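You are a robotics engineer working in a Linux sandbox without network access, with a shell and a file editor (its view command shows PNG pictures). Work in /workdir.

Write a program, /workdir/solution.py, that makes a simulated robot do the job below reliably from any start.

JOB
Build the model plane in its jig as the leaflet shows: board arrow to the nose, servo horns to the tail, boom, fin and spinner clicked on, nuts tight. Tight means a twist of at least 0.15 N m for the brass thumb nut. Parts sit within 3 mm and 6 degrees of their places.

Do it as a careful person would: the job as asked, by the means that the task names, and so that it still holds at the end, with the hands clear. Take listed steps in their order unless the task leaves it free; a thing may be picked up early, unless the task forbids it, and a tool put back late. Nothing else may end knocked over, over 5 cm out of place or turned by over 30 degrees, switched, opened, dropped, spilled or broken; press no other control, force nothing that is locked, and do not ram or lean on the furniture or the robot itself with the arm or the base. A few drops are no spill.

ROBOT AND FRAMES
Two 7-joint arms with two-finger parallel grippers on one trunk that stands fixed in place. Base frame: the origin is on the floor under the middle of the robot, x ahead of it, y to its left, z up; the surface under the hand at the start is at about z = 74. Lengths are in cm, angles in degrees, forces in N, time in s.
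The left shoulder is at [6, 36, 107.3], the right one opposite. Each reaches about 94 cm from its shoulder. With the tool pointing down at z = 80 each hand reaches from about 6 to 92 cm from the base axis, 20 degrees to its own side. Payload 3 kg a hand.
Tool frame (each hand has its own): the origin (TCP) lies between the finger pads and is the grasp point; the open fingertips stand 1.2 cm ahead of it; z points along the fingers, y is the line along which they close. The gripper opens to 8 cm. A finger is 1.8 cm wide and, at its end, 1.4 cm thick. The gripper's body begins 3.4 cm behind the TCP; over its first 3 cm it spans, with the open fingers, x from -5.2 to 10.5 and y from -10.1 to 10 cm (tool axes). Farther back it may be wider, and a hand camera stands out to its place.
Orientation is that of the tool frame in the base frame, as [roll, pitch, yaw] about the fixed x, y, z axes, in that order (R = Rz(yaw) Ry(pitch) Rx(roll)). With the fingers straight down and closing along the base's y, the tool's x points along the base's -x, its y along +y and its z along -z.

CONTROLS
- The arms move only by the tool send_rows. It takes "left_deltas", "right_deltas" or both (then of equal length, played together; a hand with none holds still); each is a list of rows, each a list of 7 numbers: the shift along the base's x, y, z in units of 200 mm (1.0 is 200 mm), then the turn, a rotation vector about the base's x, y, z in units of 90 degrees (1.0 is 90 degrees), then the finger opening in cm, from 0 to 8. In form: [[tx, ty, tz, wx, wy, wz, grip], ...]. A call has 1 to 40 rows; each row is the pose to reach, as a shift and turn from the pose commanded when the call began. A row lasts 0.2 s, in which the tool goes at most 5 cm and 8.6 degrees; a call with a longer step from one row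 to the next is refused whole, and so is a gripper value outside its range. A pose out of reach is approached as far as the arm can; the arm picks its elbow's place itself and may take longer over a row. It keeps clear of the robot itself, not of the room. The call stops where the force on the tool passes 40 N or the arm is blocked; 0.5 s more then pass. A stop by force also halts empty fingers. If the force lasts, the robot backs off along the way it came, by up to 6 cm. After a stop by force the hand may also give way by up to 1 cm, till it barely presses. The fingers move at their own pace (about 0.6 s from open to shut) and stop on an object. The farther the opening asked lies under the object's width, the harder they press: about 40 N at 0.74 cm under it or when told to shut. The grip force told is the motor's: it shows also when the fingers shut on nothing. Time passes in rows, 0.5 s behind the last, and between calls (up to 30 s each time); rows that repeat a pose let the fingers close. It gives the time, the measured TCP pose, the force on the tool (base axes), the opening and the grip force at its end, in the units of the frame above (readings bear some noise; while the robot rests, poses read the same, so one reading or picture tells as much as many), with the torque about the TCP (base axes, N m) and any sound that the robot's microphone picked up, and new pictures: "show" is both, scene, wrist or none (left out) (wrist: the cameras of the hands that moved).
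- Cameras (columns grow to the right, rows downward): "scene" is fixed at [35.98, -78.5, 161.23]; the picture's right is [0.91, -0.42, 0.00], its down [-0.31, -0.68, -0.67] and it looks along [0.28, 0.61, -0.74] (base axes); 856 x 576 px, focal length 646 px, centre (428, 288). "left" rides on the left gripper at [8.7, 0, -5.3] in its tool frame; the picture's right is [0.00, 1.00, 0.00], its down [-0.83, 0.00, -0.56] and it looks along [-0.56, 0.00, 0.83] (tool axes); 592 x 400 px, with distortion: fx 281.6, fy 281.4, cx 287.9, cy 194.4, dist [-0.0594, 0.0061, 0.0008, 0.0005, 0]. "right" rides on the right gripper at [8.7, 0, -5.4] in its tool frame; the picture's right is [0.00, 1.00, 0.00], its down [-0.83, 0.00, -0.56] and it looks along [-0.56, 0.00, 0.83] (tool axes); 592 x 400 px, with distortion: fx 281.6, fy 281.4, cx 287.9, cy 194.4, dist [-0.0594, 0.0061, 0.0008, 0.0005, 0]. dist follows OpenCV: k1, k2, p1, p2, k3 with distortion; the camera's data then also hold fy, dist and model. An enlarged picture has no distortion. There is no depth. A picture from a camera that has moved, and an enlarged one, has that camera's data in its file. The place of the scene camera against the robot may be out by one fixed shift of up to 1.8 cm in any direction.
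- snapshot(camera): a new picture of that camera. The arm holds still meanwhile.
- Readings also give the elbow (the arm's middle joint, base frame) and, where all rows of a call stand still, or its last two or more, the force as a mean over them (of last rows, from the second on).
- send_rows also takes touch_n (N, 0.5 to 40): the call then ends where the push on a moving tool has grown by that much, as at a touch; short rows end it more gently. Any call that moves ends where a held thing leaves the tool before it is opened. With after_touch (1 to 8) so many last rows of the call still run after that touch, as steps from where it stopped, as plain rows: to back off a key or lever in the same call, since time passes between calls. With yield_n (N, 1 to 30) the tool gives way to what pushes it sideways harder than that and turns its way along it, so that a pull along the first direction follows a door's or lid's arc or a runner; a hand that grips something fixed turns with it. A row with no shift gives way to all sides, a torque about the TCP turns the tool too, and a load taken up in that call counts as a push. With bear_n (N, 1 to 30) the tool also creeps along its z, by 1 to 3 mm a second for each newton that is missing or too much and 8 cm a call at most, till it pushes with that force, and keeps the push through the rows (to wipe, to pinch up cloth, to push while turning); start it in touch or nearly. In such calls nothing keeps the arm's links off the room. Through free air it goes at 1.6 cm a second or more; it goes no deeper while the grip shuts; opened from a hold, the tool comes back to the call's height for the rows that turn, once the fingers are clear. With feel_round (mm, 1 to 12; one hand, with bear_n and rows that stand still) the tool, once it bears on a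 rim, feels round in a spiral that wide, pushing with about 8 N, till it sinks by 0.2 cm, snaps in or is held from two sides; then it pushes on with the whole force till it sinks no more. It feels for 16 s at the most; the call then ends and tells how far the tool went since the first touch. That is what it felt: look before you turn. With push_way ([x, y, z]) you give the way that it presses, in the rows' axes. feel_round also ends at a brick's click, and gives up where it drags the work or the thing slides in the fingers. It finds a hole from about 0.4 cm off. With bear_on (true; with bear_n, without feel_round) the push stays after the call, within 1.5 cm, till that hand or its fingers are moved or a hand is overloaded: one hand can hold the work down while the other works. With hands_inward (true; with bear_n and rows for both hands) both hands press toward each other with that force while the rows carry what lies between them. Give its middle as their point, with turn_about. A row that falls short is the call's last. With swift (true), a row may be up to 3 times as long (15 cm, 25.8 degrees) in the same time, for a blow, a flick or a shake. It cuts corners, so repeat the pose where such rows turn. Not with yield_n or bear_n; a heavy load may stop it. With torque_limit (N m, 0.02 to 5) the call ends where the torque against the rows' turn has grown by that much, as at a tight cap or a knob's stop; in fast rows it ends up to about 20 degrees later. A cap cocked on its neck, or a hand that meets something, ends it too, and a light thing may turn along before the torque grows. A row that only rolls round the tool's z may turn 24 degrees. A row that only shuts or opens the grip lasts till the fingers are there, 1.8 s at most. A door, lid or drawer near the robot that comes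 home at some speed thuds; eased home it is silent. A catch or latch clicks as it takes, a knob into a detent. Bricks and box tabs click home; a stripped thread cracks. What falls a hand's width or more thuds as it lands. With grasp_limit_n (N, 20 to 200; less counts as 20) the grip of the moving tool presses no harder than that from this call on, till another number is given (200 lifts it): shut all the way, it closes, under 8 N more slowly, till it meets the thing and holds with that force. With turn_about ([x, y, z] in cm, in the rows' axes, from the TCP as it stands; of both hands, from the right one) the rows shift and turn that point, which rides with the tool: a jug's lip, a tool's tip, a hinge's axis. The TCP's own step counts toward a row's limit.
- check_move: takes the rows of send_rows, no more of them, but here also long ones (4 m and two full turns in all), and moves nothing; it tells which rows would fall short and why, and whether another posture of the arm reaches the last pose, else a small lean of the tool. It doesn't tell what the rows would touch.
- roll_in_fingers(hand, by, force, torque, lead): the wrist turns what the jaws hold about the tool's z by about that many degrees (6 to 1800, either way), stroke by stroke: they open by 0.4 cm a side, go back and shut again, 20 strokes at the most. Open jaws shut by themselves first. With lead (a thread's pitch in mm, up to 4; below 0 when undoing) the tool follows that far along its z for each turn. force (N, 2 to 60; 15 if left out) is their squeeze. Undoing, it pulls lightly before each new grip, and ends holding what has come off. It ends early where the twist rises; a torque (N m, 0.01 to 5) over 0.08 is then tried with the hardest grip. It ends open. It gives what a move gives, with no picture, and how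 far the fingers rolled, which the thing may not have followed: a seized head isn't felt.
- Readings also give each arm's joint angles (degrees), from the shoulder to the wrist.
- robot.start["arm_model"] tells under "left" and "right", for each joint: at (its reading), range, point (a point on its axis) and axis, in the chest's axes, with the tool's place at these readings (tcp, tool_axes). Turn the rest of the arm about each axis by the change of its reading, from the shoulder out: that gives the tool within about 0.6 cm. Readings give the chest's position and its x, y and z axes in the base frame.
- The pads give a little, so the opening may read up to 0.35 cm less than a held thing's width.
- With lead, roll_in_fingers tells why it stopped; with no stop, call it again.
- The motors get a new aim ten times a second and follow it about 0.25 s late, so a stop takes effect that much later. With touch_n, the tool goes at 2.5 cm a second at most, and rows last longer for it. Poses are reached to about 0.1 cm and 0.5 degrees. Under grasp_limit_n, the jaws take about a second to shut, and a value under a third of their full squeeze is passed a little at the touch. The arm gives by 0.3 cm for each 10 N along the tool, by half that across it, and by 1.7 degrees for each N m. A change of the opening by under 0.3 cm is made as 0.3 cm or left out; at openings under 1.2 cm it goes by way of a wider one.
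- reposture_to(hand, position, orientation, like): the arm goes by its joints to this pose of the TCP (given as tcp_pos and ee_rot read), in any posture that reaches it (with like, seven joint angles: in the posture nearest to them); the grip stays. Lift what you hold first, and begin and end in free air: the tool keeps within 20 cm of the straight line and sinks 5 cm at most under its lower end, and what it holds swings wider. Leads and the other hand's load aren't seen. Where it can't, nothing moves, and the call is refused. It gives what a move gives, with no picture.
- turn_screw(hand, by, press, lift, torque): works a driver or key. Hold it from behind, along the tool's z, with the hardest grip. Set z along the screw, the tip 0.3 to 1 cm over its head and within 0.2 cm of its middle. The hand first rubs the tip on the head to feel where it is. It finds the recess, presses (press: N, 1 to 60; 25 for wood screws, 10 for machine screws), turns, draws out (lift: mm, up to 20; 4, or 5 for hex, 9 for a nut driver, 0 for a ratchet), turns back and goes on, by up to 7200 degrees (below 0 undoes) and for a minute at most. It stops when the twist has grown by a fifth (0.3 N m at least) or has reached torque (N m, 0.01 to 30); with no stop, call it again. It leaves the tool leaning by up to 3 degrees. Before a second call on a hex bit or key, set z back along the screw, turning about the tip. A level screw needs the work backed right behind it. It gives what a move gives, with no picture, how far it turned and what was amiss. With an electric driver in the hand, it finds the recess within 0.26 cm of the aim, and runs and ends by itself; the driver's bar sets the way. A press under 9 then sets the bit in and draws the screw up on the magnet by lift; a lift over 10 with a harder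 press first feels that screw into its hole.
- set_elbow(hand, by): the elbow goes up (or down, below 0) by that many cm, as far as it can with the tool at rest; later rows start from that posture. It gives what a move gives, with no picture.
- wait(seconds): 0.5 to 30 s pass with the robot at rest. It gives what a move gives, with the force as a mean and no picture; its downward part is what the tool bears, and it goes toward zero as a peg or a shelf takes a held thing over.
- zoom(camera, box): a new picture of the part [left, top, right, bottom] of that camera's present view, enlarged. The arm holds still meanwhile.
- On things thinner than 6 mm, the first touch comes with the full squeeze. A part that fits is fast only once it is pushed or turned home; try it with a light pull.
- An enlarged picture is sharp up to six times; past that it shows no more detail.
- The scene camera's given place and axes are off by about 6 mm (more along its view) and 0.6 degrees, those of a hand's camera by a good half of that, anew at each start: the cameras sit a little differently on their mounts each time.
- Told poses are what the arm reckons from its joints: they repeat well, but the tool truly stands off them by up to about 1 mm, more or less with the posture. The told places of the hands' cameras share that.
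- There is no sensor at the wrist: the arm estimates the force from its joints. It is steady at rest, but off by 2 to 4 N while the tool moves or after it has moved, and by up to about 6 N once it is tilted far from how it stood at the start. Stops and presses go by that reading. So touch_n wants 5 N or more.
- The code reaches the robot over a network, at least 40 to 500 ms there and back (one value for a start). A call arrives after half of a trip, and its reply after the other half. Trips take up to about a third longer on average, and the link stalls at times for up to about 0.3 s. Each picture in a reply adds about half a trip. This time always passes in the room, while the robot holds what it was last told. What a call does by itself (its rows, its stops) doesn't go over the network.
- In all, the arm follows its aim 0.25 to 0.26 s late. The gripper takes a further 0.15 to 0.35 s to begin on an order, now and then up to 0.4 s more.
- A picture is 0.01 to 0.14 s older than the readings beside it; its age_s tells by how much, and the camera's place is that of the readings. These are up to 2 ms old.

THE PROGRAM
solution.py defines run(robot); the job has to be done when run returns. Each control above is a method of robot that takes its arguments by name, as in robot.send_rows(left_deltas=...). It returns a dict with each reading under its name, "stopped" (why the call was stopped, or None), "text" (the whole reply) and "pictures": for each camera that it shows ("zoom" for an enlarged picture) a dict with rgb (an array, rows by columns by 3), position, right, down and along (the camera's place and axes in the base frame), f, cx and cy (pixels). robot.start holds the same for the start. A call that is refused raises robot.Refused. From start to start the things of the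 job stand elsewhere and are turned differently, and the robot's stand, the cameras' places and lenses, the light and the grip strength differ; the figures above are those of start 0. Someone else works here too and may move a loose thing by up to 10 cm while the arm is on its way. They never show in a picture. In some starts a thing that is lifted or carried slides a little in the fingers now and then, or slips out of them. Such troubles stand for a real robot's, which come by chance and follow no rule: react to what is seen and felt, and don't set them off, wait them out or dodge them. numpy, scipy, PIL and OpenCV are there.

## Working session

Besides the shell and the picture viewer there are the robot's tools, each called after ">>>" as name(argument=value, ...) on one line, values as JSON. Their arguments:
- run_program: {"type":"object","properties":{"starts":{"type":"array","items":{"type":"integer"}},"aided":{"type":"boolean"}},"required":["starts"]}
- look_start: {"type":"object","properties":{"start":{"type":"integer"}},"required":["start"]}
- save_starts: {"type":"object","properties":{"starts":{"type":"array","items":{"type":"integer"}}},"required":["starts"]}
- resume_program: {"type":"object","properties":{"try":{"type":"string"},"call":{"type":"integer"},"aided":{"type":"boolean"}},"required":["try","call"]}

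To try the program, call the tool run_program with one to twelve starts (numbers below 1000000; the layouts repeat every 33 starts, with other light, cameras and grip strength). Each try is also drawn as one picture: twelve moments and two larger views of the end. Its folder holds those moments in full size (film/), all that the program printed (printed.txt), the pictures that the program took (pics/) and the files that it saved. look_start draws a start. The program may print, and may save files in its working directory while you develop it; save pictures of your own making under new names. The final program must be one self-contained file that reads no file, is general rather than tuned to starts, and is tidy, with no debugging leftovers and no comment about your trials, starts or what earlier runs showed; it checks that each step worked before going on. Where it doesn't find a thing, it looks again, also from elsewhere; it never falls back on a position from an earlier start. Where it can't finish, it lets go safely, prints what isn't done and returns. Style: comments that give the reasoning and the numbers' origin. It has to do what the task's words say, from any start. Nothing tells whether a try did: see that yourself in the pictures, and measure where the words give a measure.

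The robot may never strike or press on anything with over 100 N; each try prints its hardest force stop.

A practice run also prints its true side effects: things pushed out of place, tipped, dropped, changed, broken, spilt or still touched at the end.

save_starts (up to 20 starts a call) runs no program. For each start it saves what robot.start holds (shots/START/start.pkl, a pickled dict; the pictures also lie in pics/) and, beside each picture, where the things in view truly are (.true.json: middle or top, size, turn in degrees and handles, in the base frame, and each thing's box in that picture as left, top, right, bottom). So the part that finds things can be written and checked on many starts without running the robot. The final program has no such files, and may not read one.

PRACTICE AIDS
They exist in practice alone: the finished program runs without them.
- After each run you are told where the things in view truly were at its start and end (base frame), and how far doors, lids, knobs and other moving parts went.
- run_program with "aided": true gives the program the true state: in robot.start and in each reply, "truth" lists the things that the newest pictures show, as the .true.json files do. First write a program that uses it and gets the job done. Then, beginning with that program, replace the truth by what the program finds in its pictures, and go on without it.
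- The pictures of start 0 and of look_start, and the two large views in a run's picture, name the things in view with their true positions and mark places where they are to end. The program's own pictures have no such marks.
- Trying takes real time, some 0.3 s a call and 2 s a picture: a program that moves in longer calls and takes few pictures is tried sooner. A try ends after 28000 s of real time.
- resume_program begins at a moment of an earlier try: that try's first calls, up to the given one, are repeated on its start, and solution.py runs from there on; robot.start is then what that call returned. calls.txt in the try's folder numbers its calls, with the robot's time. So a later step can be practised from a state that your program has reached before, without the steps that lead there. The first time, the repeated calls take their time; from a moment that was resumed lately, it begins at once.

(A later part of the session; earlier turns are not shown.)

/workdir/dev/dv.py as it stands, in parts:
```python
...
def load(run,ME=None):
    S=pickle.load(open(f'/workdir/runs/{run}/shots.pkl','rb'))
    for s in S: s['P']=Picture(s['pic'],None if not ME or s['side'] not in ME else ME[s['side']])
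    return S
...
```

```bash
cd /workdir; cat src/a_geom.py; cat src/b_kit.py
```

```text
import itertools

import cv2
import numpy as np
from scipy.spatial import ConvexHull
from scipy.spatial.transform import Rotation

# ----------------------------------------------------------------------------------------------
# Poses and shapes.  Lengths are in cm, angles in degrees, poses are 4 x 4 matrices.
# ----------------------------------------------------------------------------------------------

X, Y, Z = np.eye(3)


def unit(v):
    v = np.asarray(v, float)
    return v / (np.linalg.norm(v, axis=-1, keepdims=True) + 1e-12)


def rotation(vector):
    """Rotation matrix of a rotation vector in radians."""
    return cv2.Rodrigues(np.asarray(vector, float))[0]


def rotvec(R):
    return Rotation.from_matrix(R[:3, :3]).as_rotvec()


def shift(x=0.0, y=0.0, z=0.0):
    T = np.eye(4)
    T[:3, 3] = x, y, z
    return T


def turn(axis, degrees):
    T = np.eye(4)
    T[:3, :3] = rotation(np.asarray(axis, float) * np.radians(degrees))
    return T


def pose(R, p):
    T = np.eye(4)
    T[:3, :3], T[:3, 3] = R[:3, :3], p
    return T


def inv(T):
    return pose(T[:3, :3].T, -T[:3, :3].T @ T[:3, 3])


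def apply(T, points):
    return np.asarray(points, float) @ T[:3, :3].T + T[:3, 3]


def nudge(v):
    """The pose for six numbers: a shift, then a rotation vector in radians."""
    return pose(rotation(v[3:]), v[:3])


def angle_between(A, B):
    return np.degrees(np.arccos(np.clip((np.trace(A[:3, :3].T @ B[:3, :3]) - 1) / 2, -1, 1)))


def blend(A, B, s):
    """The pose that lies the fraction s of the way from A to B."""
    return pose(rotation(s * rotvec(B[:3, :3] @ A[:3, :3].T)) @ A[:3, :3], A[:3, 3] + s * (B[:3, 3] - A[:3, 3]))


def ring(x, y, z, r, n=32):
    a = np.arange(n) * 2 * np.pi / n
    return np.c_[x + r * np.cos(a), y + r * np.sin(a), np.full(n, z)]


class Solid:
    """A convex body, given by its corners, with the name of its colour."""

    def __init__(self, points, paint, traced=True):
        self.hull = ConvexHull(np.asarray(points, float))
        self.points = self.hull.points[self.hull.vertices]
        _, first, self.face = np.unique(self.hull.equations.round(4) + 0.0, axis=0, return_index=True,
                                        return_inverse=True)
        self.planes = self.hull.equations[first]
        self.paint, self.traced = paint, traced

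    def edges(self):
        """Each edge as its two ends and the normals of the two faces that meet in it."""
        hull, face = self.hull, self.face.ravel()
        for i, neighbours in enumerate(hull.neighbors):
            for k, j in enumerate(neighbours):
                if i < j and face[i] != face[j]:
                    a, b = hull.points[np.delete(hull.simplices[i], k)]
                    yield a, b, hull.equations[i, :3], hull.equations[j, :3]


def box(x0, x1, y0, y1, z0, z1, paint, radius=0.0, traced=True):
    """A block, with its edges rounded to that radius."""
    if not radius:
        return Solid(list(itertools.product((x0, x1), (y0, y1), (z0, z1))), paint, traced)
    low, high = np.minimum([x0, y0, z0], [x1, y1, z1]), np.maximum([x0, y0, z0], [x1, y1, z1])
    octant = unit([v for v in itertools.product(range(5), repeat=3) if sum(v) == 4])
    signs = np.array(list(itertools.product((-1, 1), repeat=3)))
    return Solid(np.vstack([np.where(s > 0, high - radius, low + radius) + radius * s * octant for s in signs]),
                 paint, traced)


def lathe(x, y, profile, paint, n=32, frame=None, traced=True):
    """A round body about an upright axis, from (height, radius) pairs."""
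    points = np.vstack([ring(x, y, z, r, n) for z, r in profile])
    return Solid(points if frame is None else apply(frame, points), paint, traced)


def slab(outline, z0, z1, paint, frame=None, traced=True):
    points = np.array([(x, y, z) for x, y in outline for z in (z0, z1)], float)
    return Solid(points if frame is None else apply(frame, points), paint, traced)


def mark(outline, z, paint, frame=None, up=1):
    """A flat patch on a face: a label, a stripe or the mouth of a hole."""
    points = np.array([(p[0], p[1], z) for p in outline], float)
    frame = np.eye(4) if frame is None else frame
    return apply(frame, points), up * frame[:3, 2], paint


def hole(x, y, z, r, frame=None, up=1):
    return mark(ring(x, y, z, r, 20), z, "hole", frame, up)


def rectangle(x0, x1, y0, y1):
    return [(x0, y0), (x1, y0), (x1, y1), (x0, y1)]


class Shape:
    """A thing made of convex solids and flat marks, with its edges cut into short pieces."""

    def __init__(self, solids, marks=(), step=0.08, slack=0.03):
        self.solids, self.marks, self.slack = list(solids), list(marks), slack
        self.planes = np.vstack([s.planes for s in self.solids])
        self.starts = np.cumsum([0] + [len(s.planes) for s in self.solids[:-1]])
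        self.points = np.vstack([s.points for s in self.solids])
        low, high = self.points.min(0), self.points.max(0)
        self.middle, self.size = (low + high) / 2, high - low
        self.radius = np.linalg.norm(self.points - self.middle, axis=1).max()
        edges = [(*e, i) for i, s in enumerate(self.solids) if s.traced for e in s.edges()]
        edges += [(a, b, normal, normal, -1) for points, normal, _ in self.marks
                  for a, b in zip(points, np.roll(points, 1, 0))]
        self.at = np.zeros((0, 3))
        if edges:
            self._cut(*(np.array(column) for column in zip(*edges)), step)

    def _cut(self, a, b, n1, n2, owner, step):
        length = np.linalg.norm(b - a, axis=1)
        count = np.ceil(length / step).astype(int)
        i = np.repeat(np.arange(len(a)), count)
        s = (np.arange(len(i)) - np.repeat(np.cumsum(count) - count, count) + 0.5) / count[i]
        at, n1, n2 = a[i] + s[:, None] * (b - a)[i], n1[i], n2[i]
        # Where another solid lies on one of its faces, an edge is a seam or a soft inner corner.
        seam = (self.depth(at + 0.004 * n1 - 0.004 * unit(n2 - n1 * np.sum(n1 * n2, 1, keepdims=True))) > 0) \
            | (self.depth(at + 0.004 * n2 - 0.004 * unit(n1 - n2 * np.sum(n1 * n2, 1, keepdims=True))) > 0)
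        keep = ~seam
        self.at, self.n1, self.n2, i = at[keep], n1[keep], n2[keep], i[keep]
        self.along, self.length, self.owner = unit(b - a)[i], (length / count)[i], owner[i]
        # Faces that meet at under 28 degrees stand for a curved surface: only its outline shows.
        self.smooth = (np.sum(self.n1 * self.n2, 1) > 0.88) & (self.owner >= 0)

    def depth(self, points):
        """How deep each point lies in the shape; negative outside, and then never an overestimate of the gap."""
        out = np.empty(len(points))
        for k in range(0, len(points), 2000):
            heights = points[k:k + 2000] @ self.planes[:, :3].T + self.planes[:, 3]
            out[k:k + 2000] = -np.maximum.reduceat(heights, self.starts, axis=1).min(1)
        return out

    def hides(self, eye, points, grown=-0.012):
        """Which points the shape, grown by that much, hides from the eye (all in the shape's frame)."""
        rays = points - eye
        s = np.clip((self.middle - eye) @ rays.T / np.sum(rays * rays, 1), 0, 1)
        near = np.flatnonzero(np.linalg.norm(eye + s[:, None] * rays - self.middle, axis=1) < self.radius + grown + 0.1)
        hidden = np.zeros(len(points), bool)
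        if len(near):
            slope = (rays[near] @ self.planes[:, :3].T).astype(np.float32)
            slope[slope == 0] = 1e-9
            t = -(self.planes[:, :3] @ eye + self.planes[:, 3] - grown).astype(np.float32) / slope
            enter = np.maximum.reduceat(np.where(slope < 0, t, 0), self.starts, axis=1)
            leave = np.minimum.reduceat(np.where(slope > 0, t, 1), self.starts, axis=1)
            hidden[near] = (np.maximum(enter, 0) < np.minimum(leave, 1)).any(1)
        return hidden


# ----------------------------------------------------------------------------------------------
# The kit.  All sizes were measured by fitting these shapes to enlarged pictures from several sides.
# The plane's frame has its origin on the table under the tray's middle, x to the nose, y to port.
# A part's own axes are the plane's when it is mounted; motor, propeller and spinner have z along the shaft.
# ----------------------------------------------------------------------------------------------

SIDES = (-1, 1)
FLOOR, PAD_TOP, SHAFT_Z = 6.85, 7.325, 8.75


def peg(x, y, r, z0, z1, paint="white"):
    return lathe(x, y, [(z0, r), (z1 - 0.15, r), (z1, r - 0.1)], paint, 16)


def pocket(x, y, a, b, top):
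    """Four walls with a lead-in, round an opening of half sizes a and b."""
    walls = []
    for k in range(4):
        near, wide = (a, b + 0.27) if k % 2 == 0 else (b, a)
        section = ((near, FLOOR), (near + 0.27, FLOOR), (near + 0.27, top), (near + 0.12, top), (near, top - 0.19))
        walls.append(Solid(apply(shift(x, y) @ turn(Z, 90 * k), [(u, v, z) for v in (-wide, wide) for u, z in section]),
                           "white"))
    return walls


def fuselage_shape():
    solids = [box(-12.9, 12.9, -4.4, 4.4, 6.58, FLOOR, "white", traced=False),
              box(-17.4, -13, -1.2, 1.2, 6.58, PAD_TOP, "white"),
              box(13, 16, -2.3, 2.3, 6.58, FLOOR, "white"),
              box(14.83, 15.76, -0.69, 0.69, FLOOR, 7.32, "white"),
              box(12.7, 13, -2.0, 2.0, 9.13, 9.95, "white"),
              *pocket(-10.4, 0, 1.15, 2.05, 7.45), *pocket(9.2, 0, 3.15, 1.55, 7.65)]
    for s in SIDES:
        solids += [box(-13, 13, s * 4.22, s * 4.5, 6.58, 9.13, "white"),
                   box(s * 12.72, s * 13, -4.22, 4.22, 6.58, 9.13, "white"),
                   box(0.31, 5.5, s * 4.5, s * 6.5, 6.58, PAD_TOP, "white"),
                   box(12.7, 13.96, s * 2.0, s * 2.3, FLOOR, 9.95, "white"),
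                   box(13.58, 13.96, s * 1.49, s * 2.0, FLOOR, 9.95, "white"),
                   peg(1.8, s * 1.8, 0.2, FLOOR, 9.255), peg(-1.8, s * 1.8, 0.2, FLOOR, 9.255),
                   peg(1.6, s * 5.5, 0.3, PAD_TOP, 9.3), peg(4.0, s * 5.5, 0.29, PAD_TOP, 12.16),
                   peg(-15.21 + s, 0, 0.3, PAD_TOP, 8.95), *pocket(-5.8, s * 1.7, 1.45, 0.71, 7.85)]
    return Shape(solids, step=0.12)


def jig_shape():
    solids = [box(-30, 14, -3, 3, 0, 0.75, "wood"), box(-0.8, 2.2, -14.6, 14.6, 0, 0.74, "wood"),
              box(-29.4, -28.2, -1.6, 1.6, 0.75, 7.3, "wood"), box(-16, -14.8, -1.2, 1.2, 0.75, 6.58, "wood")]
    for s in SIDES:
        solids += [box(-0.8, 2.2, s * 13.4, s * 14.6, 0.74, 7.3, "wood"),
                   box(s * 11.6, s * 12.8, -5.2, 5.2, 0.75, 6.58, "wood")]
        for t in SIDES:
            solids += [box(s * 11.6, s * 12.8, t * 4.5, t * 5.2, 6.58, 7.66, "wood"),
                       box(s * 12.8, s * 13.6, t * 2.8, t * 4.2, 5.2, 7.66, "wood")]
    return Shape(solids, step=0.2)


def through(places, top, r):
    """Both mouths of holes that go right through."""
    return [hole(x, y, z, r, up=up) for x, y in places for z, up in ((top, 1), (0, -1))]


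def sheet(root, tip, z0, z1, frame=None):
    """A cardboard panel and its black leading edge, from (trailing x, leading x, span) at root and tip."""
    (t0, l0, y0), (t1, l1, y1) = root, tip
    along = unit([l1 - l0, y1 - y0])
    inward = 0.78 * np.sign(y1 - y0) * np.array([-along[1], along[0]])
    strip = [(l0, y0), (l1, y1), tuple(np.array([l1, y1]) + inward), (l0 - 0.78 / abs(along[1]), y0)]
    marks = [mark(strip, z, "black", frame, up) for z, up in ((z1, 1), (z0, -1))]
    return slab([(t0, y0), (l0, y0), (l1, y1), (t1, y1)], z0, z1, "card", frame), marks


def wing_shape(s, paint):
    panel, marks = sheet((-6.2, 2.65, s * 0.9), (-5.68, -0.87, s * 13.55), 0, 0.3)
    tip = [(-5.77, s * 11.22), (-1.17, s * 11.22), (-1.8, s * 13.55), (-5.68, s * 13.55)]
    return Shape([box(-2.4, 2.4, -0.9, 0.9, 0, 3.0, "grey"), panel],
                 marks + [mark(tip, 0.3, paint)] + through([(-1.2, 0), (1.2, 0)], 3.0, 0.34), step=0.12)


def tailplane_shape():
    (a, marks_a), (b, marks_b) = (sheet((-2.61, 2.66, s * 0.8), (-2.61, 0.27, s * 7.61), 0, 0.3) for s in SIDES)
    return Shape([box(-2.2, 2.2, -0.8, 0.8, 0, 1.2, "grey"), a, b],
                 marks_a + marks_b + through([(-1.2, 0), (1.2, 0)], 1.2, 0.3), step=0.1)


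def fin_shape():
    panel, marks = sheet((-2.2, 2.22, 1.4), (-3.0, -0.76, 8.0), -0.15, 0.15, turn(X, 90))
    return Shape([box(-2.2, 2.2, -0.9, 0.9, 0, 1.4, "grey"), panel],
                 marks + [hole(s * 1.2, 0, 0, 0.3, up=-1) for s in SIDES])


def boom_shape():
    return Shape([box(-2, 2, -1, 1, 0, 2, "orange"), box(-11.42, -2, -0.7, 0.7, 0, 1.4, "orange"),
                  box(-15.8, -11.42, -1, 1, 0, 1.4, "orange")]
                 + [peg(-13.6 + 1.2 * s, 0, 0.25, 1.4, 3.8, "orange") for s in SIDES],
                 through([(-1, 0), (1, 0)], 2, 0.34), step=0.1)


def board_shape():
    arrow = [(-0.18, -0.3), (0.92, -0.3), (0.92, -0.9), (2.32, 0), (0.92, 0.9), (0.92, 0.3), (-0.18, 0.3)]
    return Shape([box(-2.5, 2.5, -2.5, 2.5, 0, 0.16, "mint"), box(-1.7, -0.5, -0.6, 0.6, 0.16, 0.28, "black")]
                 + [box(-1.1, 1.1, s * 2.0, s * 2.5, 0.16, 1.1, "black") for s in SIDES],
                 [mark(arrow, 0.16, "red")] + through([(1.8 * s, 1.8 * t) for s in SIDES for t in SIDES], 0.16, 0.255))


def servo_shape():
    return Shape([box(-1.4, 1.4, -0.65, 0.65, 0, 2.6, "slate"), box(-1.95, 1.95, -0.64, 0.64, 1.85, 2.05, "slate"),
                  lathe(-0.7, 0, [(2.6, 0.62), (3.0, 0.62)], "slate"), lathe(0.1, 0, [(2.6, 0.3), (2.9, 0.3)], "slate"),
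                  lathe(-0.7, 0, [(3.0, 0.45), (3.58, 0.45)], "white"), box(-2.48, -0.7, -0.28, 0.28, 3.36, 3.55, "white")],
                 [mark(rectangle(-1, 1, 0.6, 1.5), s * 0.65, "white", turn(X, 90), s) for s in SIDES], step=0.06)


def motor_shape():
    return Shape([box(-1.9, 1.9, -1.9, 1.9, 0, 0.4, "black"), lathe(0, 0, [(0.4, 1.4), (2.82, 1.4), (3.0, 1.2)], "red"),
                  lathe(0, 0, [(3.0, 0.6), (3.35, 0.6)], "steel"), peg(0, 0, 0.25, 3.35, 5.48, "steel")])


def propeller_shape():
    # Stations along a blade: radius, half chord, and how far the twist lifts one edge.
    stations = [(0.65, 0.4, 0.18), (1.6, 0.6, 0.27), (2.8, 0.82, 0.34), (4.0, 0.85, 0.29), (5.3, 0.74, 0.21),
                (6.5, 0.55, 0.13), (7.1, 0.39, 0.07), (7.58, 0.1, 0.02)]
    solids = [lathe(0, 0, [(0, 0.75), (1, 0.75)], "black")]
    for s in SIDES:
        solids += [Solid([(s * x, s * e * w, 0.52 + e * lift + t) for x, w, lift in pair for e in SIDES
                          for t in (-0.03, 0.03)], "yellow" if pair[0][0] > 6 else "black")
                   for pair in zip(stations, stations[1:])]
    return Shape(solids, through([(0, 0)], 1, 0.29))


def spinner_shape():
    profile = [(0, 1.1), (1.16, 1.1), (1.7, 1.01), (2.2, 0.8), (2.6, 0.52), (2.8, 0.28), (2.88, 0.05)]
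    return Shape([lathe(0, 0, profile, "white")], [hole(0, 0, 0, 0.29, up=-1)], step=0.05)


def nut_shape():
    return Shape([lathe(0, 0, [(0.3, 1.22), (1.27, 1.22)], "brass"), lathe(0, 0, [(0, 0.7), (0.3, 0.7)], "brass")],
                 through([(0, 0)], 1.27, 0.35), step=0.05)


def spacer_shape():
    return Shape([lathe(0, 0, [(0, 0.6), (1.27, 0.6)], "blue")], through([(0, 0)], 1.27, 0.24), step=0.04)


def battery_shape():
    return Shape([box(-3.1, 3.1, -1.5, 1.5, 0, 2.2, "yellow", 0.25)],
                 [mark(rectangle(-2.22, 2.22, -1.11, 1.11), 2.2, "label")])


def receiver_shape():
    return Shape([box(-1.1, 1.1, -2, 2, 0, 1.8, "purple", 0.15)])


def bridge_shape():
    return Shape([box(-1.3, 1.3, -6.7, 6.7, 0, 0.79, "orange")], through([(0, -5.5), (0, 5.5)], 0.79, 0.36))


FUSELAGE, JIG = fuselage_shape(), jig_shape()
```

```bash
cd /workdir; cat src/c_vision.py; cat src/e_chain.py; cat dev/dv.py; cat dev/ms.py
```

```text
# ----------------------------------------------------------------------------------------------
# Pictures, and fitting a shape's edges to them.
# ----------------------------------------------------------------------------------------------

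class Picture:
    """One picture as from a plain pinhole camera.  T is the camera's pose: x right, y down, z ahead."""

    def __init__(self, data, mount_error=None):
        rgb = np.ascontiguousarray(data["rgb"][:, :, :3])
        self.height, self.width = rgb.shape[:2]
        # The told centre counts from the picture's corner, OpenCV from the first pixel's middle.
        self.f, self.centre = float(data["f"]), np.array([data["cx"], data["cy"]], float) - 0.5
        if data.get("dist") is not None:
            K = np.array([[self.f, 0, self.centre[0]], [0, data.get("fy", self.f), self.centre[1]], [0, 0, 1]])
            plain = K.copy()
            plain[1, 1] = self.f
            maps = cv2.initUndistortRectifyMap(K, np.array(data["dist"], float), None, plain,
                                               (self.width, self.height), cv2.CV_32FC1)
            rgb = cv2.remap(rgb, *maps, cv2.INTER_CUBIC, borderMode=cv2.BORDER_REPLICATE)
        self.rgb = rgb
        axes = np.array([data["right"], data["down"], data["along"]], float).T
        self.told = pose(Rotation.from_matrix(axes).as_matrix(), data["position"])
        self.T = self.told if mount_error is None else self.told @ mount_error
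        self._smooth = None

    @property
    def eye(self):
        return self.T[:3, 3]

    @property
    def smooth(self):
        if self._smooth is None:
            self._smooth = cv2.GaussianBlur(self.rgb.astype(np.float32), (0, 0), 0.8)
        return self._smooth

    def pixels(self, local):
        """Where points given in the camera's frame show."""
        return self.centre + self.f * local[..., :2] / np.maximum(local[..., 2:], 1e-3)

    def project(self, points):
        return self.pixels(apply(inv(self.T), points))

    def inside(self, uv, border=0):
        return (uv[..., 0] >= border) & (uv[..., 0] <= self.width - 1 - border) \
            & (uv[..., 1] >= border) & (uv[..., 1] <= self.height - 1 - border)

    def on_level(self, uv, z):
        """The points at height z that show at these pixels."""
        uv = np.asarray(uv, float)
        rays = np.concatenate([(uv - self.centre) / self.f, np.ones(uv.shape[:-1] + (1,))], -1) @ self.T[:3, :3].T
        return self.eye + rays * (z - self.eye[2]) / np.minimum(rays[..., 2:], -1e-3)


class Trace:
    """The edges of a shape that should show in a picture, and the steps in colour found beside them.

    `reach` is how many pixels to either side are searched; `others` are (shape, pose) pairs that may hide it.
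    """

    def __init__(self, picture, shape, T, reach, others=(), most=500, region=None):
        self.picture = picture
        M = inv(picture.T) @ T
        eye = inv(M)[:3, 3]
        rays = unit(eye - shape.at)
        c1, c2 = np.sum(shape.n1 * rays, 1), np.sum(shape.n2 * rays, 1)
        i = np.flatnonzero(np.where(shape.smooth, c1 * c2 < 0, np.maximum(c1, c2) > 0.1))
        if region is not None:
            i = i[region(shape.at[i])]
        local = apply(M, shape.at[i])
        uv = picture.pixels(local)
        seen = (local[:, 2] > 1) & picture.inside(uv, 4)
        i, local, uv = i[seen], local[seen], uv[seen]
        tangent = picture.pixels(local + shape.along[i] @ M[:3, :3].T * shape.length[i, None]) - uv
        run = np.cumsum(np.linalg.norm(tangent, axis=1))
        spacing = max(2.5, run[-1] / (1.5 * most)) if len(run) else 1
        pick = np.flatnonzero(np.diff(np.floor(run / spacing), prepend=0) > 0)
        pick = pick[~shape.hides(eye, shape.at[i[pick]])]
        for other, place in others:
            N = inv(place) @ T
            pick = pick[~other.hides(apply(N, eye), apply(N, shape.at[i[pick]]), other.slack)]
        self.index = i[pick]
        self.at, self.uv, self.tangent = shape.at[self.index], uv[pick], unit(tangent[pick])
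        self.outline = (c1 * c2)[self.index] < 0
        self.normal = self.tangent[:, ::-1] * (1, -1)
        self._search(int(np.ceil(reach)) + 1)

    def _search(self, reach, keep=4):
        n = len(self.at)
        self.offset, self.strength = np.zeros((n, keep)), np.zeros((n, keep))
        if not n:
            return
        s = np.arange(-reach - 1, reach + 2)
        line = self.uv[:, None] + s[None, :, None] * self.normal[:, None]
        profile = sum(cv2.remap(self.picture.smooth, (line + k * self.tangent[:, None]).astype(np.float32), None,
                                cv2.INTER_LINEAR, borderMode=cv2.BORDER_REPLICATE) for k in (-1.5, 0, 1.5)) / 3
        step = np.linalg.norm(profile[:, 2:] - profile[:, :-2], axis=2) / (2 * np.sqrt(3))
        before, here, after = step[:, :-2], step[:, 1:-1], step[:, 2:]
        # A peak counts by how far it stands over its flanks, which leaves out soft shadows.
        padded = np.pad(step, ((0, 0), (3, 3)), mode="edge")
        flank = (padded[:, 1:-7] + padded[:, 7:-1]) / 2
        peak = np.where((here >= before) & (here > after), np.maximum(here - 0.7 * flank, 0), 0)
        best = np.argsort(-peak, axis=1)[:, :keep]
        fine = 0.5 * (before - after) / np.minimum(before - 2 * here + after, -1e-6)
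        rows = np.arange(n)[:, None]
        self.offset[:, :best.shape[1]] = best - (reach - 1) + np.clip(fine[rows, best], -0.5, 0.5)
        # Grain gives steps of under 1 grey level a pixel; from about 4 on, a step is surely an edge.
        self.strength[:, :best.shape[1]] = peak[rows, best] ** 2 / (peak[rows, best] ** 2 + 2.0 ** 2)

    def misfit(self, M, sigma, at=None):
        """For the shape at pose M in the camera's frame: each point's distance to its edge in pixels,
        how much to trust that, and the distance's derivative by the point's place in the camera's frame."""
        local = apply(M, self.at if at is None else at)
        moved = np.sum((self.picture.pixels(local) - self.uv) * self.normal, 1)
        gaps = self.offset - moved[:, None]
        chance = self.strength * np.exp(-0.5 * (gaps / sigma) ** 2)
        total = chance.sum(1)
        gap = (chance * gaps).sum(1) / (total + 1e-12)
        scale = self.picture.f / local[:, 2:]
        slope = np.c_[self.normal * scale, -np.sum(self.normal * local[:, :2], 1, keepdims=True) * scale / local[:, 2:]]
        return gap, total / (total + 0.25), slope

    def support(self, M, sigma=1.0):
        """For each point, how surely an edge lies within about sigma pixels of it (0 to 1)."""
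        moved = np.sum((self.picture.pixels(apply(M, self.at)) - self.uv) * self.normal, 1)
        return (self.strength * np.exp(-0.5 * ((self.offset - moved[:, None]) / sigma) ** 2)).max(1)


def by_nudge(slope, points):
    """Derivatives by the six numbers of a nudge, from those by the nudged points."""
    return np.c_[slope, np.cross(points, slope)]


# ----------------------------------------------------------------------------------------------
# The arm's joints and the gripper's shape.
# ----------------------------------------------------------------------------------------------

DOWN = turn(Y, 180)


def spin(axis, angles):
    """Rotation matrices about one axis, for an array of angles in radians."""
    K = np.cross(np.eye(3), axis)
    return np.eye(3) + np.sin(angles)[..., None, None] * K + (1 - np.cos(angles))[..., None, None] * (K @ K)


def swing(axis, p, q):
    """The angle about the axis that takes p to q."""
    return np.arctan2(np.cross(p, q) @ axis, np.sum(p * q, -1) - (p @ axis) * (q @ axis))


def two_swings(outer, inner, p, q):
    """Angles about two square axes that take p to q, inner one first: both answers, on a new first axis."""
    with np.errstate(invalid="ignore"):
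        rest = np.sqrt(np.sum(p * p, -1) - (p @ inner) ** 2 - (q @ outer) ** 2)
    between = (p @ inner)[..., None] * inner + (q @ outer)[..., None] * outer \
        + np.stack([rest, -rest])[..., None] * np.cross(outer, inner)
    return swing(outer, between, q), swing(inner, p, between)


class Chain:
    """The seven joints of one arm.  The first three meet in the shoulder, the fifth and sixth in the wrist."""

    def __init__(self, start, side):
        model = start["arm_model"][side]
        chest = pose(np.array(start["chest axes"], float).T, start["chest position"])
        self.at, self.range = np.array(model["at"], float), np.array(model["range"], float)
        self.points, self.axes = apply(chest, model["point"]), unit(np.array(model["axis"]) @ chest[:3, :3].T)
        self.tool = chest @ pose(Rotation.from_matrix(np.array(model["tool_axes"]).T).as_matrix(), model["tcp"])
        self.shoulder = self.points[0]

    def links(self, q):
        """How each link has moved from where the model shows it."""
        T, out = np.eye(4), []
        for point, axis, angle in zip(self.points, self.axes, np.radians(q - self.at)):
            R = rotation(axis * angle)
            T = T @ pose(R, point - R @ point)
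            out.append(T)
        return out

    def forward(self, q):
        return self.links(q)[-1] @ self.tool

    def balls(self, q):
        """Centres and radii of balls that enclose elbow, forearm and wrist, which bulges along joint 6."""
        links = self.links(q)
        elbow, wrist, head = (apply(links[k], self.points[k]) for k in (3, 4, 6))
        across = 6.5 * links[4][:3, :3] @ self.axes[5]
        fore = wrist + 0.3 * (elbow - wrist)
        return (np.array([elbow, (elbow + wrist) / 2, fore + across, fore - across, wrist + across, wrist - across,
                          wrist, head]), np.array([11, 9, 6, 6, 6, 6, 6.5, 6]))

    def solutions(self, T, last):
        """The postures that reach T with these angles of joint 7, in closed form (Paden and Kahan)."""
        a, S, P4, W, P7 = self.axes, *self.points[[0, 3, 4, 6]]
        moved = T @ inv(self.tool)
        R = moved[:3, :3] @ spin(a[6], -np.radians(last - self.at[6]))
        to_shoulder = S - apply(moved, P7) - R @ (W - P7)
        u, v = W - P4, S - P4
        bend = swing(a[3], u, v)
        with np.errstate(invalid="ignore"):
            d4 = bend - np.sign(bend) * np.arccos((u @ u + v @ v - np.sum(to_shoulder ** 2, 1))
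                                                  / (2 * np.linalg.norm(u) * np.linalg.norm(v)))
        d5, d6 = two_swings(a[4], a[5], np.einsum("nij,ni->nj", R, to_shoulder), spin(a[3], -d4) @ v - u)
        upper = R @ np.swapaxes(spin(a[3], d4) @ spin(a[4], d5) @ spin(a[5], d6), -1, -2)
        d1, d2 = two_swings(a[0], a[1], a[2], upper @ a[2])
        d3 = swing(a[2], a[1], np.swapaxes(spin(a[0], d1) @ spin(a[1], d2), -1, -2) @ upper @ a[1])
        q = np.stack(np.broadcast_arrays(*np.degrees(np.broadcast_arrays(d1, d2, d3, d4, d5, d6)),
                                         last - self.at[6]), -1).reshape(-1, 7) + self.at
        middle = self.range.mean(1)
        q = (q - middle + 180) % 360 - 180 + middle
        return q[np.isfinite(q).all(1)]

    def strain(self, q):
        """How awkward postures are: elbow swung aside, joints near their ends, arm stretched (straight at 27)."""
        margin = np.minimum(q - self.range[:, 0], self.range[:, 1] - q)
        cost = (q[:, 2] / 45) ** 2 + (q[:, 4] / 110) ** 4 + np.sum((np.maximum(28 - margin, 0) / 16) ** 2, 1) \
            + (np.maximum(70 - q[:, 3], 0) / 22) ** 2
        return np.where((margin.min(1) > 7) & (q[:, 3] > 40), cost, np.inf)

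    def posture(self, T, near=None):
        """The least awkward posture for T (of those like `near`) and its strain, or (None, inf)."""
        best, last = (None, np.inf), np.arange(*self.range[6], 3.0)
        for _ in range(2):
            q = self.solutions(T, last)
            cost = self.strain(q)
            rank = cost if near is None else cost + np.sum(((q - near) / 25) ** 2, 1)
            if not np.isfinite(cost).any():
                break
            best = q[rank.argmin()], cost[rank.argmin()]
            last = best[0][6] + np.arange(-3, 3.1, 0.25)
        return best
import os; os.environ["OPENBLAS_NUM_THREADS"]="1"
import sys,pickle,os
sys.path.insert(0,'/workdir/dev')
exec(open('/workdir/src/a_geom.py').read()); 
if os.path.exists('/workdir/src/b_kit.py'): exec(open('/workdir/src/b_kit.py').read())
exec(open('/workdir/src/c_vision.py').read())
from ms import mont
np.set_printoptions(precision=3,suppress=True,linewidth=170)
def load(run,ME=None):
    S=pickle.load(open(f'/workdir/runs/{run}/shots.pkl','rb'))
    for s in S: s['P']=Picture(s['pic'],None if not ME or s['side'] not in ME else ME[s['side']])
    return S
def tri(pics,uvs):
    A=np.zeros((3,3)); b=np.zeros(3)
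    for p,uv in zip(pics,uvs):
        d=unit(p.T[:3,:3]@np.r_[(np.array(uv)-p.centre)/p.f,1]); Q=np.eye(3)-np.outer(d,d); A+=Q; b+=Q@p.eye
    return np.linalg.solve(A,b)
def overlay(p,items,sc=1,others=()):
    im=cv2.resize(p.rgb,None,fx=sc,fy=sc,interpolation=cv2.INTER_CUBIC)
    for sh,T in items:
        t=Trace(p,sh,T,3,[(a,b) for a,b in list(items)+list(others) if a is not sh or b is not T],most=1500); su=t.support(inv(p.T)@T,1.0)
        for uv,s in zip(t.uv,su):
            u,v=((uv+.5)*sc-.5).round().astype(int); im[v,u]=(0,255,0) if s>.4 else (255,0,0); im[v,min(u+1,im.shape[1]-1)]=im[v,u]
    return im
def ortho(p,F,x0,x1,y0,y1,z,res,grid=1.0):
    """rectify onto plane z of frame F; x to the right, y up"""
    xs=np.arange(x0,x1,res); ys=np.arange(y1,y0,-res); G=np.stack([*np.meshgrid(xs,ys),np.full((len(ys),len(xs)),z)],-1)
    uv=p.project(apply(F,G)).astype(np.float32); im=cv2.remap(p.rgb,uv,None,cv2.INTER_CUBIC)
    if grid:
        o=im.copy()
        for x in np.arange(np.ceil(x0/grid)*grid,x1,grid):
            u=int(round((x-x0)/res)); cv2.line(o,(u,0),(u,len(ys)),(0,255,255),1); cv2.putText(im,f'{x:g}',(u+2,len(ys)-4),0,.35,(255,255,0),1); cv2.putText(o,f'{x:g}',(u+2,len(ys)-4),0,.35,(255,255,0),1)
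        for y in np.arange(np.ceil(y0/grid)*grid,y1,grid):
            v=int(round((y1-y)/res)); cv2.line(o,(0,v),(len(xs),v),(0,255,255),1); cv2.putText(im,f'{y:g}',(2,v-2),0,.35,(255,255,0),1); cv2.putText(o,f'{y:g}',(2,v-2),0,.35,(255,255,0),1)
        im=cv2.addWeighted(im,.75,o,.25,0)
    return im
def bundle(build,par,free,groups,ME,sig=(4,2,1.2),cams=True,others=(),pose_sd=(9,9,9,1,1,1),jit=0.0,verbose=True):
    """groups: list of dict(T=pose, shots=[...], me={side:key}); fits shape parameters, poses and camera mounts.
    build(par)->Shape must keep topology under small changes"""
    keys=sorted(ME) if cams else []
    for sg in sig:
        sh=build(par); D=[]
        from scipy.spatial import cKDTree
        for k in free:
            q=dict(par); q[k]+=0.003; s2=build(q)
            if len(s2.at)==len(sh.at) and np.abs(s2.at-sh.at).max()<.02: D.append((s2.at-sh.at)/.003)
            else:
                f=lambda s:np.c_[s.at,(s.n1+s.n2)*.3,np.abs(s.along)*.3]
                j=cKDTree(f(s2)).query(f(sh))[1]; d=s2.at[j]-sh.at; d-=s2.along[j]*np.sum(d*s2.along[j],1,keepdims=True); d[np.linalg.norm(d,axis=1)>.008]=0; D.append(d/.003)
        D=np.array(D).reshape(len(free),len(sh.at),3); dp=np.zeros(len(free))
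        TR=[]
        for gi,g in enumerate(groups):
            for s in g['shots']:
                s['P'].T=s['P'].told@ME[g['me'][s['side']]]@s.get('jit',np.eye(4)); px=sg*(1 if 'dist' not in s['pic'] else .6)
                t=Trace(s['P'],sh,g['T'],3*px+1,g.get('others',()),most=900)
                if len(t.at)>10: TR.append((gi,s,t,max(px,.8)))
        stations=sorted({tuple(s['P'].told[:3,3]) for _,s,_,_ in TR}) if jit else []
        n=len(free)+6*len(groups)+6*len(keys)+6*len(stations)
        for it in range(6):
            H=np.zeros((n,n)); b=np.zeros(n); st=[]
            for gi,s,t,px in TR:
                g=groups[gi]; key=g['me'][s['side']]; M=inv(s['P'].told@ME[key]@s.get('jit',np.eye(4)))@g['T']
                at=t.at+np.einsum('k,knj->nj',dp,D[:,t.index]); gap,w,sl=t.misfit(M,px,at); so=sl@M[:3,:3]
                J=np.zeros((len(gap),n)); J[:,:len(free)]=np.einsum('nj,knj->nk',so,D[:,t.index]); o=len(free)+6*gi; J[:,o:o+6]=by_nudge(so,at)
                if cams: o=len(free)+6*len(groups)+6*keys.index(key); J[:,o:o+6]=-by_nudge(sl,apply(M,at))
                if jit: o=n-6*len(stations)+6*stations.index(tuple(s['P'].told[:3,3])); J[:,o:o+6]=-by_nudge(sl,apply(M,at))
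                H+=J.T@(J*w[:,None]); b+=J.T@(gap*w); st.append((np.sum(w*gap**2),w.sum(),len(w)))
            pr=np.r_[np.full(len(free),200.),np.tile(1/np.array(pose_sd)**2,len(groups)),np.tile([20,20,20,1e4,1e4,1e4],len(keys)),np.tile(np.array([1,1,1,900,900,900])*10/max(jit,1e-3)**2,len(stations))]
            for k,stn in enumerate(stations):
                s=[s for _,s,_,_ in TR if tuple(s['P'].told[:3,3])==stn][0]; Jm=s.get('jit',np.eye(4)); o=n-6*len(stations)+6*k; b[o:o+6]-=pr[o:o+6]*np.r_[Jm[:3,3],rotvec(Jm)]
            x=np.linalg.solve(H+np.diag(pr),b); dp+=x[:len(free)]
            for gi,g in enumerate(groups): g['T']=g['T']@nudge(x[len(free)+6*gi:][:6])
            for ki,k in enumerate(keys): ME[k]=ME[k]@nudge(x[len(free)+6*len(groups)+6*ki:][:6])
            for g in groups:
                for s in g['shots']:
                    stn=tuple(s['P'].told[:3,3])
                    if stn in stations: s['jit']=s.get('jit',np.eye(4))@nudge(x[n-6*len(stations)+6*stations.index(stn):][:6])
        for k,d in zip(free,dp): par[k]+=d
        st=np.array(st).sum(0)
        if verbose: print(f'sigma {sg}: rms {np.sqrt(st[0]/st[1]):.2f} px, matched {st[1]/st[2]:.2f}')
    for g in groups:
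        for s in g['shots']: s['P'].T=s['P'].told@ME[g['me'][s['side']]]@s.get('jit',np.eye(4))
    if verbose: print({k:round(float(par[k]),3) for k in free})
def show(T): return np.r_[T[:3,3],Rotation.from_matrix(T[:3,:3]).as_euler('xyz',degrees=True)]
import sys,pickle,cv2,numpy as np
def mont(ims,cols,out,sc=1,labels=None):
    ims=[cv2.resize(i,None,fx=sc,fy=sc,interpolation=cv2.INTER_AREA if sc<1 else cv2.INTER_CUBIC) if sc!=1 else i.copy() for i in ims]
    h=max(i.shape[0] for i in ims); w=max(i.shape[1] for i in ims)
    rows=(len(ims)+cols-1)//cols; o=np.zeros((rows*h,cols*w,3),np.uint8)
    for k,im in enumerate(ims):
        im=np.ascontiguousarray(im)
        if labels is not None: cv2.putText(im,str(labels[k]),(4,16),0,0.55,(255,255,0),2)
        o[k//cols*h:k//cols*h+im.shape[0],k%cols*w:k%cols*w+im.shape[1]]=im
    cv2.imwrite('/workdir/view/'+out+'.png',o[:,:,::-1])
if __name__=='__main__':
    S=pickle.load(open(sys.argv[1],'rb')); idx=eval(sys.argv[2]); idx=[i for i in idx if i<len(S)]
    mont([S[i]['pic']['rgb'] for i in idx],int(sys.argv[3]),sys.argv[5] if len(sys.argv)>5 else 'a',float(sys.argv[4]),idx)
```

View /workdir/start0/pics/000_scene.png

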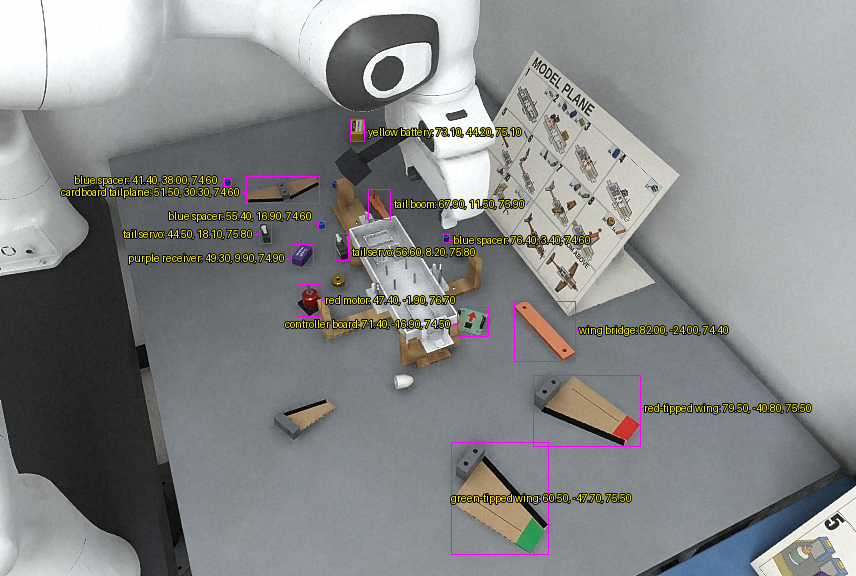

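```bash
cd /workdir; cat dev/e7.py; cat dev/r3.py; ls runs runs/014_start44 shots/3 shots/3/pics; python -c "
import json;d=json.load(open('shots/3/pics/000_scene.true.json'));print(json.dumps(d)[:3000])"
```

```text
def tp(o,s): return pose(Rotation.from_euler('xyz',o[s+'_ee_rot'],degrees=True).as_matrix(),o[s+'_tcp_pos'])
def run(robot):
    np.set_printoptions(precision=2,suppress=True,linewidth=200)
    s='right'; C=Chain(robot.start,s); last=[robot.start]; aim=[None]
    def rep(tag,o,T):
        M=tp(o,s); print(tag,'dt %.1f'%(o['t']-last[0]['t']),(o['stopped'] or '')[:90],'p',M[:3,3],'err',(M[:3,3]-T[:3,3]),np.degrees(rotvec(M@inv(T))),'F',o[s+'_contact_force']); last[0]=o
        aim[0]=M if o['stopped'] else T
    def rp(T):
        q,_=C.posture(T); o=robot.reposture_to(hand=s,position=T[:3,3].tolist(),orientation=Rotation.from_matrix(T[:3,:3]).as_euler('xyz',degrees=True).tolist(),like=q.tolist()); rep('RP',o,T)
    def rows(T,n,g=2,hold=0,tag='rows',**kw):
        A=aim[0]; P=[blend(A,T,min(1,i/n)) for i in range(1,n+1+hold)]
        R=[[*((p[:3,3]-A[:3,3])/20),*(rotvec(p[:3,:3]@A[:3,:3].T)/(np.pi/2)),g] for p in P]; R=np.array(R).tolist()
        o=robot.send_rows(**{s+'_deltas':R},**kw); rep(tag+str(kw),o,T); return o
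    P=lambda z,x=60:shift(x,-32,z)@DOWN
    rp(P(88))
    for i in range(2): rows(P(88),1,tag='hold')
    rows(P(77),5)
    for i in range(3): rows(P(77),1,tag='hold')
    for i in range(1,4): rows(P(77,60+.04*i),1,tag='step')
    rows(P(75.4),3)
    for z in (75.3,75.2,75.1,75.0,74.9,74.7): rows(P(z),1,tag='creep')
    for n,tn in ((30,5),(15,5),(15,8),(6,8),(3,8)):
        rows(P(76),2); rows(P(74.5),n,touch_n=tn,tag=f'n{n}')
    rows(P(75.6),2); rows(P(75.6),6,bear_n=8)
    rows(P(76),2); rows(P(75.0),5,tag='plain')
    rows(P(76),2); rows(P(75.0),1,tag='plainfast')
    rows(P(80),3)
exec(open('/workdir/dev/dv.py').read())
import json,collections
SH={'yellow battery':battery_shape(),'purple receiver':receiver_shape(),'tail servo':servo_shape(),'blue spacer':spacer_shape(),'controller board':board_shape(),'cardboard tailplane':tailplane_shape(),'green-tipped wing':wing_shape(-1,'green'),'red-tipped wing':wing_shape(1,'red'),'wing bridge':bridge_shape(),'red motor':motor_shape(),'small propeller':propeller_shape(),'tail boom':boom_shape(),'brass thumb nut':nut_shape()}
def render(p,sh,T):
    L=np.full((p.height,p.width),-1,np.int16); names=[]
    items=[(apply(T,s.points)[:,2].max(),cv2.convexHull((p.project(apply(T,s.points))*8).astype(np.int32)),s.paint) for s in sh.solids]
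    items+=[(apply(T,m)[:,2].max()+.01,(p.project(apply(T,m))*8).astype(np.int32),c) for m,nr,c in sh.marks if (T[:3,:3]@nr)@(p.eye-apply(T,m[0]))>0]
    for z,poly,c in sorted(items,key=lambda t:t[0]):
        if c not in names: names.append(c)
        cv2.fillPoly(L,[poly],names.index(c),8,3)
    return L,names
D=collections.defaultdict(list); Fs=pickle.load(open('/workdir/dev/F23.pkl','rb'))
for n in range(23):
    st=pickle.load(open(f'/workdir/shots/{n}/start.pkl','rb'))
    for cam in ('left','right'):
        p=Picture(st['pictures'][cam]); im=cv2.GaussianBlur(p.rgb.astype(np.float32),(0,0),.6); tab=np.median(im[:200].reshape(-1,3),0)
        items=[(t['name'],SH[t['name']],shift(*t['centre'][:2],74)@turn(Z,t['yaw'])@shift(*-SH[t['name']].middle[:2])) for t in json.load(open(f'/workdir/shots/{n}/pics/000_{cam}.true.json'))['things'] if t['name'] in SH and t['tilt']==0]
        for name,sh,T in items:
            if FUSELAGE.hides(apply(inv(Fs[n]),p.eye),apply(inv(Fs[n])@T,sh.points),1).any() or JIG.hides(apply(inv(Fs[n]),p.eye),apply(inv(Fs[n])@T,sh.points),1).any(): continue
            uv=p.project(apply(T,sh.points))
            if not p.inside(uv,5).all() or uv[:,1].max()>265: continue
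            g=dict(T=T,shots=[dict(P=p,side=cam,pic=st['pictures'][cam])],me={cam:cam})
            try: bundle(lambda q:sh,{},[],[g],{cam:np.eye(4)},sig=(3,2,1.2),cams=False,verbose=False,pose_sd=(9,9,.001,1e-4,1e-4,.03))
            except Exception: continue
            L,names=render(p,sh,g['T'])
            for k,c in enumerate(names):
                m=cv2.erode((L==k).astype(np.uint8),np.ones((3,3)))>0
                if m.sum()>=3: D[name.split()[-1]+':'+c].append(im[m][np.random.permutation(m.sum())[:40]]/tab)
        D['table'].append(im[:200:9,::9].reshape(-1,3)/tab); D['_tab'].append(tab[None]/255)
        if n in (0,7,8,9,11,12,14,15,17):
            L,names=render(p,JIG,Fs[n]); L2,_=render(p,FUSELAGE,Fs[n]); L[265:]=-1; L2[265:]=-1
            D['wood'].append(im[cv2.erode(((L==0)&(L2<0)).astype(np.uint8),np.ones((3,3)))>0][::10]/tab); D['fus'].append(im[L2==0][::30]/tab)
for k in sorted(D):
    a=np.vstack(D[k]).astype(np.float32); h=cv2.cvtColor(a[None],cv2.COLOR_RGB2HSV)[0]; hh=(h[:,0]+30)%360-30
    q=lambda v,r=2:np.percentile(v,[3,15,50,85,97]).round(r)
    print(f'{k:18s}{len(D[k]):3d} H',q(hh,0),'S',q(h[:,1]),'V',q(h[:,2]))
runs:
002_start1
003_start2
004_start2
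005_start2
007_start3
008_start10
008_start11
009_start10
009_start11
010_start11
011_start3
012_start44
013_start44
014_start44

runs/014_start44:
calls.txt
film
film.png
pics
printed.txt
solution.py

shots/3:
pics
start.pkl

shots/3/pics:
000_left.json
000_left.png
000_left.true.json
000_right.json
000_right.png
000_right.true.json
000_scene.json
000_scene.png
000_scene.true.json
{"time_s": 0.0, "things": [{"name": "yellow battery", "centre": [59.0, 50.6, 75.1], "size": [6.2, 3.0, 2.2], "yaw": -63.0, "tilt": 0, "foot_top_z": [74.0, 76.2], "box": [207, 343, 235, 375]}, {"name": "purple receiver", "centre": [45.3, 21.2, 74.9], "size": [2.2, 4.0, 1.8], "yaw": -129.0, "tilt": 0, "foot_top_z": [74.0, 75.8]}, {"name": "tail servo", "centre": [68.1, 48.9, 75.8], "size": [4.4, 1.3, 3.6], "yaw": -128.0, "tilt": 0, "foot_top_z": [74.0, 77.6], "box": [206, 307, 232, 319]}, {"name": "tail servo", "centre": [38.8, 20.4, 75.8], "size": [4.4, 1.3, 3.6], "yaw": 142.0, "tilt": 0, "foot_top_z": [74.0, 77.6]}, {"name": "blue spacer", "centre": [79.1, 35.6, 74.6], "size": [1.2, 1.2, 1.3], "yaw": 164.0, "tilt": 0, "foot_top_z": [74.0, 75.3], "box": [266, 238, 274, 245]}, {"name": "blue spacer", "centre": [75.2, 24.7, 74.6], "size": [1.2, 1.2, 1.3], "yaw": 65.0, "tilt": 0, "foot_top_z": [74.0, 75.3], "box": [323, 239, 330, 246]}, {"name": "blue spacer", "centre": [75.5, 3.5, 74.6], "size": [1.2, 1.2, 1.3], "yaw": -87.0, "tilt": 0, "foot_top_z": [74.0, 75.3], "box": [422, 205, 428, 212]}, {"name": "blue spacer", "centre": [61.5, -19.6, 74.6], "size": [1.2, 1.2, 1.3], "yaw": 111.0, "tilt": 0, "foot_top_z": [74.0, 75.3], "box": [550, 233, 557, 240]}, {"name": "controller board", "centre": [65.0, -28.5, 74.5], "size": [5.0, 5.0, 1.1], "yaw": -25.0, "tilt": 0, "foot_top_z": [74.0, 75.1], "box":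 [574, 195, 600, 221]}, {"name": "cardboard tailplane", "centre": [60.1, 36.8, 74.6], "size": [5.2, 15.2, 1.2], "yaw": 143.0, "tilt": 0, "foot_top_z": [74.0, 75.2]}, {"name": "green-tipped wing", "centre": [49.1, -29.0, 75.5], "size": [8.8, 14.4, 3.0], "yaw": -100.0, "tilt": 0, "foot_top_z": [74.0, 77.0], "box": [591, 242, 633, 316]}, {"name": "red-tipped wing", "centre": [80.8, -22.1, 75.5], "size": [8.8, 14.4, 3.0], "yaw": 32.0, "tilt": 0, "foot_top_z": [74.0, 77.0], "box": [507, 106, 563, 184]}, {"name": "wing bridge", "centre": [79.2, 19.8, 74.4], "size": [2.6, 13.4, 0.8], "yaw": -1.0, "tilt": 0, "foot_top_z": [74.0, 74.8], "box": [311, 202, 377, 233]}, {"name": "red motor", "centre": [49.5, 3.6, 76.7], "size": [3.8, 3.8, 5.5], "yaw": -12.0, "tilt": 0, "foot_top_z": [74.0, 79.5], "box": [455, 318, 476, 339]}, {"name": "small propeller", "centre": [81.2, 47.3, 74.5], "size": [15.2, 1.7, 1.0], "yaw": -60.0, "tilt": 0, "foot_top_z": [74.0, 75.0], "box": [186, 223, 239, 278]}, {"name": "tail boom", "centre": [92.4, 26.0, 75.0], "size": [17.8, 2.0, 3.8], "yaw": -65.0, "tilt": 90, "foot_top_z": [74.0, 76.0], "box": [257, 131, 328, 200]}]}
```

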